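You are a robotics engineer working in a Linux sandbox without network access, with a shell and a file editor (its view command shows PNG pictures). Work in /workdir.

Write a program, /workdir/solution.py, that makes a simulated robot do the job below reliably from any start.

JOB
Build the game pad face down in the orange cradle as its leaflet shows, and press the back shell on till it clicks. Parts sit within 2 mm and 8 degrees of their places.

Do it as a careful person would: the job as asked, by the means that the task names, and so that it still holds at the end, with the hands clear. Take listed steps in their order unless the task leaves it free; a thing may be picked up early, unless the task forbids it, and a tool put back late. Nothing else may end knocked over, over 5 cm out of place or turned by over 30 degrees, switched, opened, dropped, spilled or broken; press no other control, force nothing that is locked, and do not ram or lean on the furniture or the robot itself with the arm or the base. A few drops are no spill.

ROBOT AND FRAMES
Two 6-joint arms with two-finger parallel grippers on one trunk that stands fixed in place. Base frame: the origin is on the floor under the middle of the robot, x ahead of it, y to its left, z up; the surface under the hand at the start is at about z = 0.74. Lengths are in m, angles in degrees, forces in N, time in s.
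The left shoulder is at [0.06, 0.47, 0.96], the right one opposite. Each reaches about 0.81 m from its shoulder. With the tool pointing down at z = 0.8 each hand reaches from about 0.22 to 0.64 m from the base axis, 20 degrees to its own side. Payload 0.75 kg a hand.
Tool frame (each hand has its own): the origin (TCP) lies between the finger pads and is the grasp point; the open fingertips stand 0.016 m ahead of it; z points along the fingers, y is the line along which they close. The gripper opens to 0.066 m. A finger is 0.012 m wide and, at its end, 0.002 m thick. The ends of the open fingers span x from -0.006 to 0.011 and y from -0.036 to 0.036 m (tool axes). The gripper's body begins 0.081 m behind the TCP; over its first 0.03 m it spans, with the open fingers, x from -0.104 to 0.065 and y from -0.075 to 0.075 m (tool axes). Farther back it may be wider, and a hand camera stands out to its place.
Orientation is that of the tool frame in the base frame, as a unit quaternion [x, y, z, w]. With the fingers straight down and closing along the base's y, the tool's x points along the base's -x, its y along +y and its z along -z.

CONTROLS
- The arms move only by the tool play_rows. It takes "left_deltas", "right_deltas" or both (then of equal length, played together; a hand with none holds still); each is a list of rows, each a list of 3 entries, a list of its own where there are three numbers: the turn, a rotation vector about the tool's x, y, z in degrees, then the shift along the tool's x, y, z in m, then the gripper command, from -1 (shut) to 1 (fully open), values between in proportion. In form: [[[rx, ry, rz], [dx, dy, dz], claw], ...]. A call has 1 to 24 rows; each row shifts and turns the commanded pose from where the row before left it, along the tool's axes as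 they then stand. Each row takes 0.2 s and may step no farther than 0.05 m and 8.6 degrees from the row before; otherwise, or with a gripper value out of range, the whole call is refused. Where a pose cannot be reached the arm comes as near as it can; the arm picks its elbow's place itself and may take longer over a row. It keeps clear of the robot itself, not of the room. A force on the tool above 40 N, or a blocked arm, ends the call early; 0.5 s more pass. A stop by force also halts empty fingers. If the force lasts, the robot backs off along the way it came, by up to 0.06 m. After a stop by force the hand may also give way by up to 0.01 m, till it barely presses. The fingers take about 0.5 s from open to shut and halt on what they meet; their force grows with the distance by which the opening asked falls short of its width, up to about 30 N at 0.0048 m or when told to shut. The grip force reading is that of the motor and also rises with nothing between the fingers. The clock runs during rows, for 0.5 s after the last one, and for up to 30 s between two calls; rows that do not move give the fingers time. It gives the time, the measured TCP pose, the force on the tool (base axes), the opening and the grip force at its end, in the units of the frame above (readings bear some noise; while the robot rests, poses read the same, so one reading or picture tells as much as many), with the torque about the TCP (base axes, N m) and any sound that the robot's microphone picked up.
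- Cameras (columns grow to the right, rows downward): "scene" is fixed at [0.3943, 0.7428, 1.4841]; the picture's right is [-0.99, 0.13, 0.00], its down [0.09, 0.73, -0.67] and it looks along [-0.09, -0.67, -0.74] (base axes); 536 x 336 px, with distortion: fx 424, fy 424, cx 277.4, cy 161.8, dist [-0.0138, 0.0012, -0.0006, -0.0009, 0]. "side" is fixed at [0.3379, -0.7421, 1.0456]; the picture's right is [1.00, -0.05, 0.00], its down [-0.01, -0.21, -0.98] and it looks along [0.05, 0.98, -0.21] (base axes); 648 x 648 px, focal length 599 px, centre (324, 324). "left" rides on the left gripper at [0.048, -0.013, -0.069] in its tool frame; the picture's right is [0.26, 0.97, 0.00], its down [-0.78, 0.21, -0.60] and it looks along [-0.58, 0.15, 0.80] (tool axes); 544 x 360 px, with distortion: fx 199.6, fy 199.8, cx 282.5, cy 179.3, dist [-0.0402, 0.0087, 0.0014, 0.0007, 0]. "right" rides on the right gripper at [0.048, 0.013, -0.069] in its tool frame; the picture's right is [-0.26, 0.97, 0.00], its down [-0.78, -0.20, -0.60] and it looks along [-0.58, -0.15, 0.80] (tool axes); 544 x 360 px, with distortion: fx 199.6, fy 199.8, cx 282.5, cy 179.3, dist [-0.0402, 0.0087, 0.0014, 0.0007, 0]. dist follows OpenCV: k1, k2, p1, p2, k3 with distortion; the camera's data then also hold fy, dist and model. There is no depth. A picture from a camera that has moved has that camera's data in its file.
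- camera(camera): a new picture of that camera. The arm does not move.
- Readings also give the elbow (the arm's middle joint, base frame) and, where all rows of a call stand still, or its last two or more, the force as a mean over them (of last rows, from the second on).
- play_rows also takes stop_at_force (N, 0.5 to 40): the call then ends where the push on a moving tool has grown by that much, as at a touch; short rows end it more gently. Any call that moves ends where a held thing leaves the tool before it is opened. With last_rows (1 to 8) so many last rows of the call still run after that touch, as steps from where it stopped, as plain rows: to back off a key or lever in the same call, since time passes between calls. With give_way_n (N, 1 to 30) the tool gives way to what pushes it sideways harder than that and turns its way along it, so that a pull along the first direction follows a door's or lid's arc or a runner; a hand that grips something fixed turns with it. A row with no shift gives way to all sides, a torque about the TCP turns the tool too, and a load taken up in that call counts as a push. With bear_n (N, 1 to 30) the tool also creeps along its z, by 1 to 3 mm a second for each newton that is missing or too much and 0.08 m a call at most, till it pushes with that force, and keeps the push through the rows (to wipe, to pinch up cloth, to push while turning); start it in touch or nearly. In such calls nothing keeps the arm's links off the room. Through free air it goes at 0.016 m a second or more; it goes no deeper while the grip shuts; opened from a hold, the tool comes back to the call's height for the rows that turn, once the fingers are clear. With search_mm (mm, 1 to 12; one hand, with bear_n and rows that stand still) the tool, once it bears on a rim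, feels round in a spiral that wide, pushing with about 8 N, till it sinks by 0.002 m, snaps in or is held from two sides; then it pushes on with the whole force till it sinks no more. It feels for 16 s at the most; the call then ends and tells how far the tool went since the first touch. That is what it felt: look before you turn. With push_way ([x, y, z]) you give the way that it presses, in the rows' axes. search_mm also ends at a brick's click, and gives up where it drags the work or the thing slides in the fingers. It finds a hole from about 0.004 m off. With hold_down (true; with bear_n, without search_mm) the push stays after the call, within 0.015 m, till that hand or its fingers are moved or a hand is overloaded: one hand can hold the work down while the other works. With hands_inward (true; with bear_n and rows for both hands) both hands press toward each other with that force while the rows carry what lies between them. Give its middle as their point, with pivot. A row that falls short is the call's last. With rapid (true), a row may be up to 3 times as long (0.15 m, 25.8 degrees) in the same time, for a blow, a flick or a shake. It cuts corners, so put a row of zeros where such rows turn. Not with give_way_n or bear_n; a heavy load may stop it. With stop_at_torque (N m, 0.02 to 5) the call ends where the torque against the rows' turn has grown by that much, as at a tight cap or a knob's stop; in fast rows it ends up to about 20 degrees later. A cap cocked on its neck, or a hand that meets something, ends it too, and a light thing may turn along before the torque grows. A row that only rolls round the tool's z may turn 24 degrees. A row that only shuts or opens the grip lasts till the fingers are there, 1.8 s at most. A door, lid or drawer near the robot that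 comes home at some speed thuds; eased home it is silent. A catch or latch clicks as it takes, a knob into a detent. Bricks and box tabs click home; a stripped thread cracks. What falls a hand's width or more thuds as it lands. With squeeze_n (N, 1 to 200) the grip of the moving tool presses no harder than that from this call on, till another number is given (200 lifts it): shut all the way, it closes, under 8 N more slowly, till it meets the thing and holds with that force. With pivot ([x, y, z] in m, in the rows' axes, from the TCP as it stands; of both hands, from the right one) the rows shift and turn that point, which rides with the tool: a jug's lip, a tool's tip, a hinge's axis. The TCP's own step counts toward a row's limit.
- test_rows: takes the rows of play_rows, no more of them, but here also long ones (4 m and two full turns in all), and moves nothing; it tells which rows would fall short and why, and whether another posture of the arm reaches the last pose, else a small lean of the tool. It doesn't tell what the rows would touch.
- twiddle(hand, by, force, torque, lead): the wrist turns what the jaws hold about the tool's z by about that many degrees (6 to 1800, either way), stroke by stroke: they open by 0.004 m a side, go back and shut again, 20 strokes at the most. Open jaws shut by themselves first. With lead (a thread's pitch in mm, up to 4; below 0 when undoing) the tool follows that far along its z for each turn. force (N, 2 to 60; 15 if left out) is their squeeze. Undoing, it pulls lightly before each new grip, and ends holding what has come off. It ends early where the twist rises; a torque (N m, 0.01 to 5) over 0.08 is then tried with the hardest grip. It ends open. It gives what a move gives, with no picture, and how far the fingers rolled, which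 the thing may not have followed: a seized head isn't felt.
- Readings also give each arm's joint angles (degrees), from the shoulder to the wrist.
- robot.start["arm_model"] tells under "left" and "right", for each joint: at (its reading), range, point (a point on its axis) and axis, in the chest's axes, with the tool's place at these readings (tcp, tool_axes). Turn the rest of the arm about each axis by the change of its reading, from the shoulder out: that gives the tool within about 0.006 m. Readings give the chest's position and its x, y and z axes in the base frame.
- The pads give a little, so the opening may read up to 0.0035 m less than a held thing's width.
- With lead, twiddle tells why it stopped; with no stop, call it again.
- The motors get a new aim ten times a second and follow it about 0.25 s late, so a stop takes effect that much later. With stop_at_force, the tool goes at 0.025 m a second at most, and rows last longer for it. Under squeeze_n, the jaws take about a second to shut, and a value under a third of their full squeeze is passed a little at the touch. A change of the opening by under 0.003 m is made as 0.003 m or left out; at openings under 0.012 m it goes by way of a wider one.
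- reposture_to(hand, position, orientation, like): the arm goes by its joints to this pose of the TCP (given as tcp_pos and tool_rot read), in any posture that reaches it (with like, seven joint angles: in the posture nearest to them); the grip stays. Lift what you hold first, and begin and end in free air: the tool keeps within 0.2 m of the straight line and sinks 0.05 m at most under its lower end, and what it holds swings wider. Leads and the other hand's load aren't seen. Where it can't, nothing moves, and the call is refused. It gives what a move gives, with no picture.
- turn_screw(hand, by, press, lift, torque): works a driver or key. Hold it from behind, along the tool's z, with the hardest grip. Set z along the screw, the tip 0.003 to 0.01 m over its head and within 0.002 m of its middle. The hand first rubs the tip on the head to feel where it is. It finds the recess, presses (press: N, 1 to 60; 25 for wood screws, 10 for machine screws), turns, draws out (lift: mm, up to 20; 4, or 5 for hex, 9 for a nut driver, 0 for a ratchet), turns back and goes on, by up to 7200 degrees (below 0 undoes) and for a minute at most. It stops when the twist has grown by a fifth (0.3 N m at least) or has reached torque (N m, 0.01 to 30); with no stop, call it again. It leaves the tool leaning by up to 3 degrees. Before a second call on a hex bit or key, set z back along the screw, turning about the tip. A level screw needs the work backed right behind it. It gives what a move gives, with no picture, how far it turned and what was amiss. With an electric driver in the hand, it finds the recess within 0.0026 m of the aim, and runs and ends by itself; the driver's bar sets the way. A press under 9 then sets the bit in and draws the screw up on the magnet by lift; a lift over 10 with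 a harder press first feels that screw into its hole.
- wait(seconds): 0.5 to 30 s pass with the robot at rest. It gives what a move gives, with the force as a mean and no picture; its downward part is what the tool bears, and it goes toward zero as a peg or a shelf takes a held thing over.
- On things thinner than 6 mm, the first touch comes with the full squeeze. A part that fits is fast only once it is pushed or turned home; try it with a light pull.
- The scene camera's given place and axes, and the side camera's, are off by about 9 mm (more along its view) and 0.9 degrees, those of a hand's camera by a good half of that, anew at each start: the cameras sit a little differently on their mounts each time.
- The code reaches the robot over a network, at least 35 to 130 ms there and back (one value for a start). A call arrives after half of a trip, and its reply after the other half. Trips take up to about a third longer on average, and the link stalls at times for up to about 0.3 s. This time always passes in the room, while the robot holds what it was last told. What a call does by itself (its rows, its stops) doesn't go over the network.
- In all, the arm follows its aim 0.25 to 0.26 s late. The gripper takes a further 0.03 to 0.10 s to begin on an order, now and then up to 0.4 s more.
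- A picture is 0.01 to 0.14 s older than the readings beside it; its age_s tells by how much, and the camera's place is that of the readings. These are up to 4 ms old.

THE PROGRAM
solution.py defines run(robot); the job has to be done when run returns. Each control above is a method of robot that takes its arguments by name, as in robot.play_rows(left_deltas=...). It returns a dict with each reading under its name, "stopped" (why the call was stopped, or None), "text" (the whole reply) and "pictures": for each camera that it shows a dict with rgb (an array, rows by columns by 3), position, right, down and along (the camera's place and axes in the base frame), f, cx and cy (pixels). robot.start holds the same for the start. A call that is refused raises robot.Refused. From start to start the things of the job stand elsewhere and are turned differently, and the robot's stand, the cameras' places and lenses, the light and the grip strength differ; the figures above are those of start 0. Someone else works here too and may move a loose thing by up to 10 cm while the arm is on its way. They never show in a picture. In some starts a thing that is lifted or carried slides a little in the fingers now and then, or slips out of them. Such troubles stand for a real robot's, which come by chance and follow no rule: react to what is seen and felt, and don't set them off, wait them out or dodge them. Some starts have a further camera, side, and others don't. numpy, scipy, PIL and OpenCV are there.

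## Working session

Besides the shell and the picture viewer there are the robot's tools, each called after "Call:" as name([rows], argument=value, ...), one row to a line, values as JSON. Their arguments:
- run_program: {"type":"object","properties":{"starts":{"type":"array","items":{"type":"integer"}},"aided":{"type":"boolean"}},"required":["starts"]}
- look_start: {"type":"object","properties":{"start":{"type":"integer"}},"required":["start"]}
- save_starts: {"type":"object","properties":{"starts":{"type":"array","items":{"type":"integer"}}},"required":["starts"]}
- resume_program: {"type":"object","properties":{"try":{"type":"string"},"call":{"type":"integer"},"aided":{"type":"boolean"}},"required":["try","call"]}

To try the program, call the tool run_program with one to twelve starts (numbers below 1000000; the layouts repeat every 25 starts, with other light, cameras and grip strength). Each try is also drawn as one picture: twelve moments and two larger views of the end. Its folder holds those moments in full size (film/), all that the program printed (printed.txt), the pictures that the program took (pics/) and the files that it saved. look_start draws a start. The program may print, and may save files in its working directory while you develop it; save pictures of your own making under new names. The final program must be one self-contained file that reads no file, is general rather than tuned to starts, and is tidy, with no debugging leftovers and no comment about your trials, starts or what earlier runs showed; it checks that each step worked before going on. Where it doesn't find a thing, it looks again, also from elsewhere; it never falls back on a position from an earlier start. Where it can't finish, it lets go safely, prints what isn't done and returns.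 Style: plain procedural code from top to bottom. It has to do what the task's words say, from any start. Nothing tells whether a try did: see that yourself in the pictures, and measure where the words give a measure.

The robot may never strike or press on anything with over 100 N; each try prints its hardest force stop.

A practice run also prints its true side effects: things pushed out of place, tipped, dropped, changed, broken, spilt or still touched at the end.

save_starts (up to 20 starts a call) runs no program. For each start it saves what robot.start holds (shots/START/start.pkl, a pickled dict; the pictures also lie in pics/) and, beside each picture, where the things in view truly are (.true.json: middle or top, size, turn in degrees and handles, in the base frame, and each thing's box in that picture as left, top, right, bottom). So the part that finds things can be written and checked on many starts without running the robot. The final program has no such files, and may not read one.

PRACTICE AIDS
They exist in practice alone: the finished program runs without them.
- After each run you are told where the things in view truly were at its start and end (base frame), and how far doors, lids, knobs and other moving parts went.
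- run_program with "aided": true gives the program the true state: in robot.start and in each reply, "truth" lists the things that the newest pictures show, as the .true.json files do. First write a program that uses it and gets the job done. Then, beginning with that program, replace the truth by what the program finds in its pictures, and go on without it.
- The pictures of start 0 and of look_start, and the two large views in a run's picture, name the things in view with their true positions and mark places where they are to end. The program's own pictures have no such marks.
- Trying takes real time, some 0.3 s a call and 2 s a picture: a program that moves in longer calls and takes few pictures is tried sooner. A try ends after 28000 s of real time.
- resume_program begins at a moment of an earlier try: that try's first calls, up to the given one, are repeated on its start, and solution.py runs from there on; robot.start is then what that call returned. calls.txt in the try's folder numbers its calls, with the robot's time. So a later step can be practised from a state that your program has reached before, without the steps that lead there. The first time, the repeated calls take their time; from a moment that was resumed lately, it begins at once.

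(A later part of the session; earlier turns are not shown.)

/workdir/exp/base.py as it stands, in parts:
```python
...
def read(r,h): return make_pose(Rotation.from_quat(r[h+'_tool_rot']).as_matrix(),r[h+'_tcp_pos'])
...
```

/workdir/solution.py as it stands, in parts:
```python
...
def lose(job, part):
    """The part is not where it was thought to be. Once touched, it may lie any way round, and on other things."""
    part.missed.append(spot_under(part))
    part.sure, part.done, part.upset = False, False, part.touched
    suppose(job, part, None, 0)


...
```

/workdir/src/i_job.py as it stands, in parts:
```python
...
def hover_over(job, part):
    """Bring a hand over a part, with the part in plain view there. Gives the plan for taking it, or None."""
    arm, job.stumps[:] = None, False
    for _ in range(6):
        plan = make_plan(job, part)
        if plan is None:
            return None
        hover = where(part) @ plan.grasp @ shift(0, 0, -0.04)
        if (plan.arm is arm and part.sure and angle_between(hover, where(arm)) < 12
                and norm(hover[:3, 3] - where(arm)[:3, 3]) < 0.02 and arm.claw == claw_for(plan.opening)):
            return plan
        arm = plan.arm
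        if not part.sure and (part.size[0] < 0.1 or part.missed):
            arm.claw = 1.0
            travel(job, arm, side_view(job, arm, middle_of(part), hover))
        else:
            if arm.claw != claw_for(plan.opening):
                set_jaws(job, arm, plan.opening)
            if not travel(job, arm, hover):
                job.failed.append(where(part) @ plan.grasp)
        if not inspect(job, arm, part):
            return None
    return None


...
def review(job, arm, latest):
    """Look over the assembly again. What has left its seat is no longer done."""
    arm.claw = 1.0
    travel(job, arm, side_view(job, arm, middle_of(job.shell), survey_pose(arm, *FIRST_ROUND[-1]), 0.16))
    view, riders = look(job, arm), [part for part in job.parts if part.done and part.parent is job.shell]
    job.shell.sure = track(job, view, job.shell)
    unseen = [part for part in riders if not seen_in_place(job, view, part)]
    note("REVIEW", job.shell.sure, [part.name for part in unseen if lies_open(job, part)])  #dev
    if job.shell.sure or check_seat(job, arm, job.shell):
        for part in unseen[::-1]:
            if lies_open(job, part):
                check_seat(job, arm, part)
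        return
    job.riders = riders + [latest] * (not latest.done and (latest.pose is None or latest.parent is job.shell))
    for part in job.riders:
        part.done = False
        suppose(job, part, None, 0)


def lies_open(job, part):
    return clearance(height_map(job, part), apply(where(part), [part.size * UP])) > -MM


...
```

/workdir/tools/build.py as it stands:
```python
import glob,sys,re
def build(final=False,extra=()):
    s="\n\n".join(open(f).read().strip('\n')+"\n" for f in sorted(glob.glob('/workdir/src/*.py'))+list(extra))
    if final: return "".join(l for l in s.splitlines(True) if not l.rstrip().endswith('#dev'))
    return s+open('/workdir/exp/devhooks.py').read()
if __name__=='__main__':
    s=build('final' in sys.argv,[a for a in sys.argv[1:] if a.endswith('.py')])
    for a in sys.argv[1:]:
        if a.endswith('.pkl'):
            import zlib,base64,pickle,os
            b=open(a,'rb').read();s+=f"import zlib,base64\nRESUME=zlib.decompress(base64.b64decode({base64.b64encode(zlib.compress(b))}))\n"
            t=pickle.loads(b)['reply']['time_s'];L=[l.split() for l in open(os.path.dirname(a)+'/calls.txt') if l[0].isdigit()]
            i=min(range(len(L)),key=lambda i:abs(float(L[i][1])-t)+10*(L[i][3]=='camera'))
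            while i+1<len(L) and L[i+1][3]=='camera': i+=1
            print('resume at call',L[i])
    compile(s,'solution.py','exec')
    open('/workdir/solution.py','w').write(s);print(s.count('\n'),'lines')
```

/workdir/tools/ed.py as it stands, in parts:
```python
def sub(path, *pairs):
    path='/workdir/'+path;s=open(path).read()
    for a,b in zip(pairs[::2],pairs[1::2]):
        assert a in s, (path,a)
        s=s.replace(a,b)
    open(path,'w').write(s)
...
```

```bash
cd /workdir && cat src/c_models.py src/e_belief.py
```

```text
# ---------------------------------------------------------------- the game pad, its cradle and the fingers

PAINT = {"mat": (96, 135, 116), "vague": (30, 30, 30), "finger": (30, 32, 30), "navy": (72, 80, 108),
         "cradle": (205, 125, 62), "steel": (170, 170, 170), "black": (58, 57, 60), "charcoal": (78, 78, 84),
         "yellow": (220, 185, 70), "orange": (225, 125, 55), "teal": (50, 155, 150), "purple": (130, 70, 175),
         "white": (215, 213, 205), "grey": (145, 145, 150), "lime": (120, 190, 118), "pink": (222, 140, 160),
         "green": (55, 140, 85)}
BUTTON_COLOURS = ("orange", "teal", "white", "purple")
BUTTON_HOLES = ((-55, 10), (-35, 10), (-55, -10), (-35, -10))
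FINGERTIP = np.array([4.9, 0, 16.46]) * MM


def pin(x, y, boss, boss_top, width, waist, top):
    levels = [(circle(size, x, y, 12), z) for size, z in ((width, boss_top), (width, waist), (0.54 * width, top))]
    return slab("navy", circle(boss, x, y, 16), 3, boss_top) + loft("navy", levels)


def front_shell_faces(ring_colours):
    inside = rounded(159.1, 49.1, 8.4)
    round_holes = [circle(12, x, y) for x, y in BUTTON_HOLES]
    menu_holes = [box(12.45, 6.05, x, -11) for x in (-9.5, 9.5)]
    cross_holes = [cross(26.7, 9.7, 45)]
    faces = (slab("navy", rounded(168, 58.1, 12.9), 0, 14, [inside])
             + slab("navy", rounded(162.2, 52.3, 10), 14, 16.6, [inside])
             + slab("navy", inside, 0, 3, round_holes + menu_holes + cross_holes)
             + slab("navy", rounded(38, 38, 1.5, -45), 3, 8.9, round_holes)
             + slab("navy", rounded(38, 12, 1.5, 0, -11), 3, 8.9, menu_holes)
             + slab("navy", rounded(32, 32, 1.5, 45), 3, 8.9, cross_holes))
    for colour, (x, y), hole in zip(ring_colours, BUTTON_HOLES, round_holes):
        faces += slab(colour, circle(17.7, x, y), 8.9, 9.1, [hole])
    for x, y in ((45, 19), (45, -19), (-45, 19), (-45, -19), (12, 3), (-12, 3)):
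        faces += pin(x, y, 5.6, 11.5, 3.15, 12.3, 16.1)
    return faces + pin(72, 6, 8, 16.1, 4, 21, 23) + pin(-72, 6, 8, 16.1, 4, 21, 23)


def guide(length, width, x, y, outward):
    """A block of the cradle with its inner top edge cut away."""
    foot, (dx, dy) = box(length, width, x, y), 2.5 * np.array(outward)
    top = box(length - abs(dx), width - abs(dy), x + dx / 2, y + dy / 2)
    return loft("cradle", [(foot, 5), (foot, 14.3), (top, 17.4)])


def cradle_faces():
    faces = slab("cradle", rounded(200, 84, 6), 0, 5)
    for end in (-1, 1):
        faces += slab("cradle", box(18, 58, 75 * end), 5, 11) + slab("cradle", box(6, 6.6, 0, 25.6 * end), 5, 11)
        faces += guide(7, 28, 88 * end, 0, (end, 0))
        for side in (-1, 1):
            faces += slab("steel", circle(5.6, 93.1 * end, 34 * side, 16), 5, 6.2)
            faces += guide(16, 7, 64.1 * end, 33 * side, (0, side))
    return faces


def key_faces(colour, stem, flange, stem_length, height):
    return slab(colour, stem, 0, stem_length) + slab(colour, flange, stem_length, height)


def button_faces(colour):
    """Glare makes the white button look wider than the others."""
    glare = 0.4 * (colour == "white")
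    return key_faces(colour, circle(11.1 + glare), circle(15.2 + glare), 12.4, 14.4)


def pad_faces(colour, length, width, holes, domes):
    faces = slab(colour, rounded(length, width, 3), 0, 2, [circle(3.7, x, y, 12) for x, y in holes])
    for x, y in domes:
        faces += loft(colour, [(circle(11.4, x, y, 16), 2), (circle(5.8, x, y, 16), 3.95)])
        faces += slab("black", circle(4.8, x, y, 12), 3.95, 4.1)
    return faces


def board_faces():
    return (slab("green", rounded(153, 43, 5), 0, 1.8, [circle(4.65, x, 6, 16) for x in (-72, 72)])
            + slab("white", box(27.8, 13.8, 0, 11), 1.8, 10.8) + slab("steel", circle(20, 38, -6), 1.8, 6.7)
            + slab("black", box(20, 5.6, -36, -8), 1.8, 5))


def back_shell_faces():
    outline = rounded(168, 58, 12.8)
    return loft("charcoal", [(outline, 0), (outline, 16), (rounded(167.6, 57.6, 12.8), 16.8)])


def finger_levels(opening, side):
    """Cross sections of one finger in the tool's frame, from its root to its tip."""
    sections = ((-68, -26, 24, 7, 27), (-51, -23, 30, 6, 25), (-40, -19.5, 28, 5.3, 21), (-30, -15.5, 20, 4.4, 18),
                (-20, -13.04, 17.12, 3.49, 14.1), (16.46, 0, 9.87, -0.06, 1.69))
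    return [(box(front - rear, thick, (front + rear) / 2, side * (opening / MM / 2 + gap + thick / 2)), z)
            for z, rear, front, gap, thick in sections]


def finger_mesh(opening):
    faces = []
    for side in (1, -1):
        levels = finger_levels(opening, side)
        faces += loft("finger", levels[-2:]) + loft("vague", levels[:-1])
    return make_mesh(faces)


# Lengths in mm. bite: how far the fingertips pass the point gripped; floor: the lowest they may come, over the
# part's foot; play: how well it is lined up over its guides. Heights over the seat: it meets the guides at gate,
# surely is in them below inside, is released at let_go and is never aimed under lowest. squeeze: the grip in N.
KINDS = {
    "cradle": {},
    "shell": dict(bite=4, floor=3, play=1.0, gate=6.4, inside=3.5, let_go=0.8, lowest=-1.2, squeeze=25),
    "key": dict(bite=3.5, floor=5, play=0.5, gate=12.4, inside=9.6, let_go=7.7, lowest=6.8, squeeze=30),
    "pad": dict(bite=2.5, floor=-1.5, play=0.7, gate=4.6, inside=2.8, let_go=1.5, lowest=-0.5, squeeze=10),
    "board": dict(bite=3, floor=3.5, play=0.7, gate=6.9, inside=3.5, let_go=1, lowest=-1, squeeze=20),
    "lid": dict(bite=4, floor=4, play=0.5, gate=2.6, inside=1.9, let_go=1.3, lowest=-0.7, squeeze=25),
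}


def make_part(name, kind, faces, turns, seat, grips):
    """turns: how many turns about z look alike; grips: (x, y, z, turn of the hand, width)."""
    mesh = make_mesh(faces)
    return SimpleNamespace(name=name, kind=kind, mesh=mesh, paint=faces[0][0], size=np.ptp(mesh.start, axis=0),
                           turns=turns, seat=shift(*np.array(seat) * MM), grips=grips, pose=None, parent=None,
                           sure=False, touched=False, upset=False, done=False, tries=0, missed=[], hints=[], **KINDS[kind])


def make_parts():
    """The cradle, then the parts in the order of the leaflet."""
    across = [(x, 0, 9, turn, 58) for turn in (0, 180) for x in (0, -20, 20, -38, 38)]
    pins = (0, 19), (0, -19)
    sides = [(0, y, 1, 90, 38) for y in (0, -6, 6, -10, 10)] + [(x, 0, 1, 0, 46) for x in (0, -8, 8)]
    menu_key = key_faces("yellow", box(11.4, 5.2), box(15, 9.4), 11.4, 13.8)
    return [
        make_part("cradle", "cradle", cradle_faces(), 2, (0, 0, 0), []),
        make_part("front shell", "shell", front_shell_faces(["steel"] * 4), 1, (0, 0, 11), across),
        *[make_part(name, "key", menu_key, 2, (x, -11, -2.5), [(0, 0, 12.6, 0, 9.4), (0, 0, 12.6, 90, 15)])
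          for name, x in (("first menu key", -9.5), ("second menu key", 9.5))],
        make_part("direction key", "key", key_faces("black", cross(25.3, 8.3), circle(30, corners=32), 12.4, 14.6),
                  4, (45, 0, -3.5), [(0, 0, 13.5, turn, 30) for turn in range(0, 90, 15)]),
        *[make_part(colour + " button", "key", button_faces(colour), 24, (0, 0, -3.3), [(0, 0, 13.4, 0, 15)])
          for colour in BUTTON_COLOURS],
        make_part("menu contact pad", "pad", pad_faces("pink", 36, 26, ((12, 8), (-12, 8)), ((9.5, -6), (-9.5, -6))),
                  1, (0, -5, 11.5), [(0, y, 1, turn, 36) for y in (6.5, 3, 0, -4) for turn in (90, 270)]
                  + [(x, 0, 1, turn, 26) for x in (0, -7, 7) for turn in (0, 180)]),
        make_part("direction contact pad", "pad", pad_faces("grey", 38, 46, pins, circle(2, corners=4) * (10, 9.5)),
                  2, (45, 0, 11.5), sides),
        make_part("button contact pad", "pad", pad_faces("lime", 38, 46, pins, box(20, 20)), 2, (-45, 0, 11.5), sides),
        make_part("circuit board", "board", board_faces(), 1, (0, 0, 16.1),
                  [(0, 11, 7, turn, 27.8 if turn % 180 else 13.8) for turn in range(0, 360, 90)]),
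        make_part("back shell", "lid", back_shell_faces(), 2, (0, 0, 14), across[:5]),
    ]


# ---------------------------------------------------------------- where things are: one Kalman filter for all

# An arm's errors: joint offsets and the give of shoulder and elbow (degrees), the place of its base, a fixed twist
# of the tool, and a twist that drifts as the posture changes.
DRIFT = twist_scale(0.25, 0.7)
ARM_DOUBT = np.r_[0.8, 1.0, 1.2, 2.0, 2.0, 2.0, 0.5, 1.0, 3 * MM, 3 * MM, 4 * MM, twist_scale(0.3, 1.0), DRIFT]
TOOL_OFFSET = np.array([0, 0, 0, -1.1, 0, -2.5]) * MM


def tool_pose(arm, q, errors=None):
    """Where the tool truly is when the motors read q."""
    errors = arm.errors if errors is None else errors
    upper, fore = np.sin(np.radians([q[1] + UPPER_ARM_BEND, q[1] + q[2]]))
    give = np.r_[0, errors[6] * (0.8 * upper + 0.5 * fore), errors[7] * 0.5 * fore, 0, 0, 0]
    return (shift(*errors[8:11]) @ forward(arm.hand, q + errors[:6] + give)
            @ from_twist(TOOL_OFFSET + errors[11:17] + errors[17:]))


def motor_angles(arm, pose):
    """What the motors read when the tool truly is at this pose."""
    q = joints_for(arm.hand, pose)
    for _ in range(4):
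        q = joints_for(arm.hand, forward(arm.hand, q) @ inverse(tool_pose(arm, q)) @ pose)
    return q


def arm_moved(job, arm, q):
    keep, slot = np.exp(-(0.6 + norm((q - arm.q) * (1.5, 1.5, 1, 0.7, 0.7, 0.4))) / 60), arm.slot[17:]
    arm.q = q
    arm.errors[17:] *= keep
    job.doubt[slot] *= keep
    job.doubt[:, slot] *= keep
    job.doubt[slot, slot] += (1 - keep ** 2) * DRIFT ** 2


def where(thing):
    """Pose in the base frame of a hand or a part."""
    if thing.kind == "arm":
        return tool_pose(thing, thing.q)
    return thing.pose if thing.parent is None else where(thing.parent) @ thing.pose


def sensitivity(job, thing):
    """How the pose of a hand or a part twists with each state of the filter."""
    matrix = np.zeros((6, len(job.doubt)))
    if thing.kind == "arm":
        matrix[:, thing.slot] = slopes_of(lambda errors: tool_pose(thing, thing.q, errors), thing.errors)
        return matrix
    matrix[:, thing.slot] = np.eye(6)
    return matrix if thing.parent is None else matrix + adjoint(inverse(thing.pose)) @ sensitivity(job, thing.parent)


def relative(job, frame, part):
    """Pose of a part as seen from a hand, another part or (None) the base, and its sensitivity."""
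    if frame is None:
        return where(part), sensitivity(job, part)
    pose = inverse(where(frame)) @ where(part)
    return pose, sensitivity(job, part) - adjoint(inverse(pose)) @ sensitivity(job, frame)


def loosen(job, part, doubt):
    job.doubt[np.ix_(part.slot, part.slot)] += doubt


def attach(job, part, parent):
    """From now on the part rides with this hand or part, or (None) stays on the table."""
    change = np.eye(len(job.doubt))
    part.pose, change[part.slot] = relative(job, parent, part)
    part.parent, job.doubt = parent, change @ job.doubt @ change.T


def suppose(job, part, pose, doubt, parent=None):
    """Drop what was known about a part and start from this pose."""
    part.pose, part.parent = pose, parent
    job.doubt[part.slot] = 0
    job.doubt[:, part.slot] = 0
    loosen(job, part, doubt)


def correct(job, matrix, information, pull, noise):
    """Take in a measurement of matrix @ state, given by its information and its weighted surprise."""
    shared = job.doubt @ matrix.T
    gain = shared @ np.linalg.inv(information @ (matrix @ shared + noise) + np.eye(len(matrix)))
    job.doubt -= gain @ information @ shared.T
    job.doubt = (job.doubt + job.doubt.T) / 2
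    step = gain @ pull
    for arm in job.arms:
        arm.errors = arm.errors + step[arm.slot]
    for part in job.parts:
        if part.pose is not None:
            part.pose = part.pose @ from_twist(step[part.slot])
```

```bash
cd /workdir && ls runs | cut -d_ -f1 | uniq -c | tr '\n' ' '; echo; for r in 0{15..31}; do grep -H "LOST\|WEDGED\|REVIEW.*\['" runs/${r}_*/notes.txt 2>/dev/null | cut -c6-150; done | head -60; cat tools/sum.py | head -50
```

```text
      1 003       1 004       1 005       1 006       1 007       1 008       2 009       1 010       1 011       1 012       2 013       2 014       1 015       4 016       6 017       1 018       8 019      12 020      12 021       1 022       8 023      12 024       1 025       8 026      12 027      12 028      12 029      12 030      12 031      10 032       8 033 
020_start119/notes.txt:[295] LOST direction contact pad TRUE [384, 47, 742] y-6 t0
023_start100/notes.txt:[26] LOST front shell TRUE [368, 73, 761] y-67 t6
023_start102/notes.txt:[27] LOST front shell TRUE [392, 37, 752] y-91 t0
023_start102/notes.txt:[194] LOST orange button TRUE [337, -197, 764] y-41 t81
023_start102/notes.txt:[241] LOST teal button TRUE [473, -10, 755] y-80 t0
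023_start102/notes.txt:[261] LOST white button TRUE [473, -10, 755] y-80 t0
023_start102/notes.txt:[389] LOST menu contact pad TRUE [356, 17, 742] y-92 t0
023_start102/notes.txt:[439] LOST direction contact pad TRUE [415, -85, 757] y45 t31
023_start102/notes.txt:[529] LOST circuit board TRUE [344, -120, 762] y-92 t0
023_start103/notes.txt:[27] LOST front shell TRUE [450, 86, 767] y-97 t14
023_start104/notes.txt:[27] LOST front shell TRUE [442, 155, 752] y-102 t0
023_start104/notes.txt:[160] LOST direction key TRUE [654, -109, 754] y68 t78
023_start104/notes.txt:[259] LOST orange button TRUE [527, -55, 761] y-155 t80
023_start104/notes.txt:[335] LOST teal button TRUE [523, -10, 755] y28 t0
023_start104/notes.txt:[471] LOST direction contact pad TRUE [375, 84, 742] y-19 t0
023_start104/notes.txt:[516] LOST button contact pad TRUE [460, -12, 752] y-98 t23
023_start104/notes.txt:[562] LOST circuit board TRUE [321, -161, 753] y-100 t0
023_start104/notes.txt:[605] LOST back shell TRUE [449, -86, 766] y132 t22
023_start116/notes.txt:[77] LOST first menu key TRUE [515, -243, 747] y105 t0
023_start116/notes.txt:[128] LOST second menu key TRUE [502, -106, 755] y-91 t0
023_start116/notes.txt:[224] LOST direction key TRUE [596, -165, 747] y-144 t0
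023_start116/notes.txt:[760] LOST white button TRUE [523, -60, 755] y-143 t0
023_start116/notes.txt:[819] LOST purple button TRUE [504, -225, 747] y-130 t180
023_start116/notes.txt:[912] LOST menu contact pad TRUE [479, -109, 758] y-90 t70
023_start116/notes.txt:[948] LOST direction contact pad TRUE [433, -14, 742] y-98 t0
023_start117/notes.txt:[31] LOST front shell TRUE [398, -55, 762] y-59 t7
023_start121/notes.txt:[28] LOST front shell TRUE [460, 137, 752] y-110 t0
023_start121/notes.txt:[74] LOST first menu key TRUE [613, -125, 747] y-53 t0
023_start121/notes.txt:[170] LOST orange button TRUE [592, -61, 747] y63 t80
023_start121/notes.txt:[239] LOST teal button TRUE [449, -78, 747] y97 t180
023_start121/notes.txt:[323] LOST white button TRUE [507, -28, 765] y-25 t105
023_start121/notes.txt:[343] LOST purple button TRUE [441, -124, 748] y-78 t0
023_start121/notes.txt:[782] LOST menu contact pad TRUE [446, -57, 742] y-95 t0
023_start121/notes.txt:[829] LOST direction contact pad TRUE [380, 18, 742] y-176 t0
023_start147/notes.txt:[57] LOST first menu key TRUE [351, 24, 744] y13 t80
023_start147/notes.txt:[151] LOST direction key TRUE [453, -94, 771] y96 t164
023_start147/notes.txt:[305] LOST orange button TRUE [482, -257, 747] y160 t81
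023_start147/notes.txt:[416] LOST white button TRUE [473, -60, 755] y-119 t0
023_start147/notes.txt:[496] LOST purple button TRUE [473, -80, 755] y119 t0
023_start147/notes.txt:[546] LOST menu contact pad TRUE [286, -99, 749] y-104 t23
023_start147/notes.txt:[592] LOST direction contact pad TRUE [406, -39, 751] y-81 t21
023_start147/notes.txt:[640] LOST button contact pad TRUE [296, -8, 748] y-86 t15
023_start147/notes.txt:[778] LOST button contact pad TRUE [463, -79, 769] y90 t4
023_start147/notes.txt:[837] LOST circuit board TRUE [399, -139, 753] y-93 t23
023_start147/notes.txt:[1177] LOST back shell TRUE [366, -231, 748] y-91 t0
025_start207/notes.txt:[35] REVIEW True ['teal button']
026_start201/notes.txt:[60] LOST first menu key TRUE [457, -46, 764] y18 t72
026_start201/notes.txt:[141] LOST second menu key TRUE [452, -56, 755] y90 t0
026_start201/notes.txt:[261] LOST direction key TRUE [462, -110, 765] y-91 t25
026_start201/notes.txt:[407] LOST teal button TRUE [473, -10, 755] y-32 t0
026_start201/notes.txt:[431] LOST teal button TRUE [451, -29, 761] y-29 t0
026_start201/notes.txt:[440] REVIEW False ['first menu key', 'second menu key', 'direction key', 'orange button']
026_start201/notes.txt:[473] REVIEW True ['teal button']
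026_start205/notes.txt:[59] LOST first menu key TRUE [496, 12, 763] y109 t53
026_start206/notes.txt:[75] LOST first menu key TRUE [455, -47, 767] y90 t0
026_start206/notes.txt:[133] LOST second menu key TRUE [467, -63, 761] y-91 t0
026_start206/notes.txt:[305] LOST white button TRUE [451, 4, 764] y-108 t113
026_start207/notes.txt:[76] LOST first menu key TRUE [456, -156, 764] y81 t67
026_start207/notes.txt:[151] LOST second menu key TRUE [458, -184, 763] y-67 t104
026_start210/notes.txt:[86] LOST second menu key TRUE [452, 45, 755] y-90 t0
import sys,glob,re
for d in sorted(glob.glob(f'/workdir/runs/{sys.argv[1]}*'),key=lambda d:int(d.split('start')[1])):
    try: T=open(d+'/notes.txt').read()
    except: print(d,'no notes');continue
    o=[]
    for s in re.split(r'(?=^\[\d+\] =====)',T,flags=re.M):
        L=s.strip().split('\n');m=re.match(r'\[(\d+)\] ===== (.*) t',L[0]);name=''.join(w[:3] for w in m[2].split()[::2]) if m else 'survey'
        ev=''
        for l in L:
            n=re.match(r'\[(\d+)\]',l);n=n[1] if n else ''
            for k,c in (('] closed','c'),('] put down','D'),('at gate','g'),('  rub','r'),('SLIPPED','s'),('LOST',f'<LOST{n}>'),('STOP None',f'<reach{n}>'),('FAILED PICK',f'<nopick{n}>'),('MOVED',f'<moved{n}>'),('REFUSED',f'<ref{n}>'),('PRESS','p'),('Traceback','<CRASH>'),('EVENT',f'<{l.split("EVENT")[-1].strip()[:14]} {n}>')):
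                if k in l: ev+=c
            if 'STOP' in l and 'STOP None' not in l: ev+=f'<force{n}>'
            if 'RESULT' in l and ' True' not in l: ev+=f'<no{n}>'
            if 'heard' in l: ev+='('+l.split('heard:')[1].strip()[:12]+')'
        if ev!='cg' and ev: o.append(f"{name}@{m[1] if m else 0}:{ev}")
    r=re.search(r"RINGS \((.*?)\)",T)
    print(d.split('/')[-1],''.join(w[1] for w in r[1].split()) if r else '',' '.join(o),'|',L[-1])
```

```bash
cd /workdir && cat tools/ed.py && python - <<'E'
exec(open('tools/ed.py').read())
sub('src/i_job.py','''        if plan is None:
            return None
        hover''','''        if plan is None:
            lose(job, part)
            return None
        hover''',
'''    """Look over the assembly again. What has left its seat is no longer done."""''',
'''    """Look over the assembly again. What has left its seat is no longer done, unless a lost part may hide it."""''',
'''            if lies_open(job, part):
                check_seat''','''            if latest.pose is not None and lies_open(job, part):
                check_seat''')
E
python tools/build.py && grep -c "" solution.py
```

```text
def sub(path, *pairs):
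    path='/workdir/'+path;s=open(path).read()
    for a,b in zip(pairs[::2],pairs[1::2]):
        assert a in s, (path,a)
        s=s.replace(a,b)
    open(path,'w').write(s)
def put(path, name, new):
    "replace the top-level function of that name"
    import re
    path='/workdir/'+path;s=open(path).read();a=s.index('\ndef '+name+'(')+1;m=re.compile(r'\n\n\n(?=\S)').search(s,a);b=m.end() if m else len(s)
    open(path,'w').write(s[:a]+(new.strip('\n')+'\n\n\n' if new else '')+s[b:])
2154 lines
2154
```

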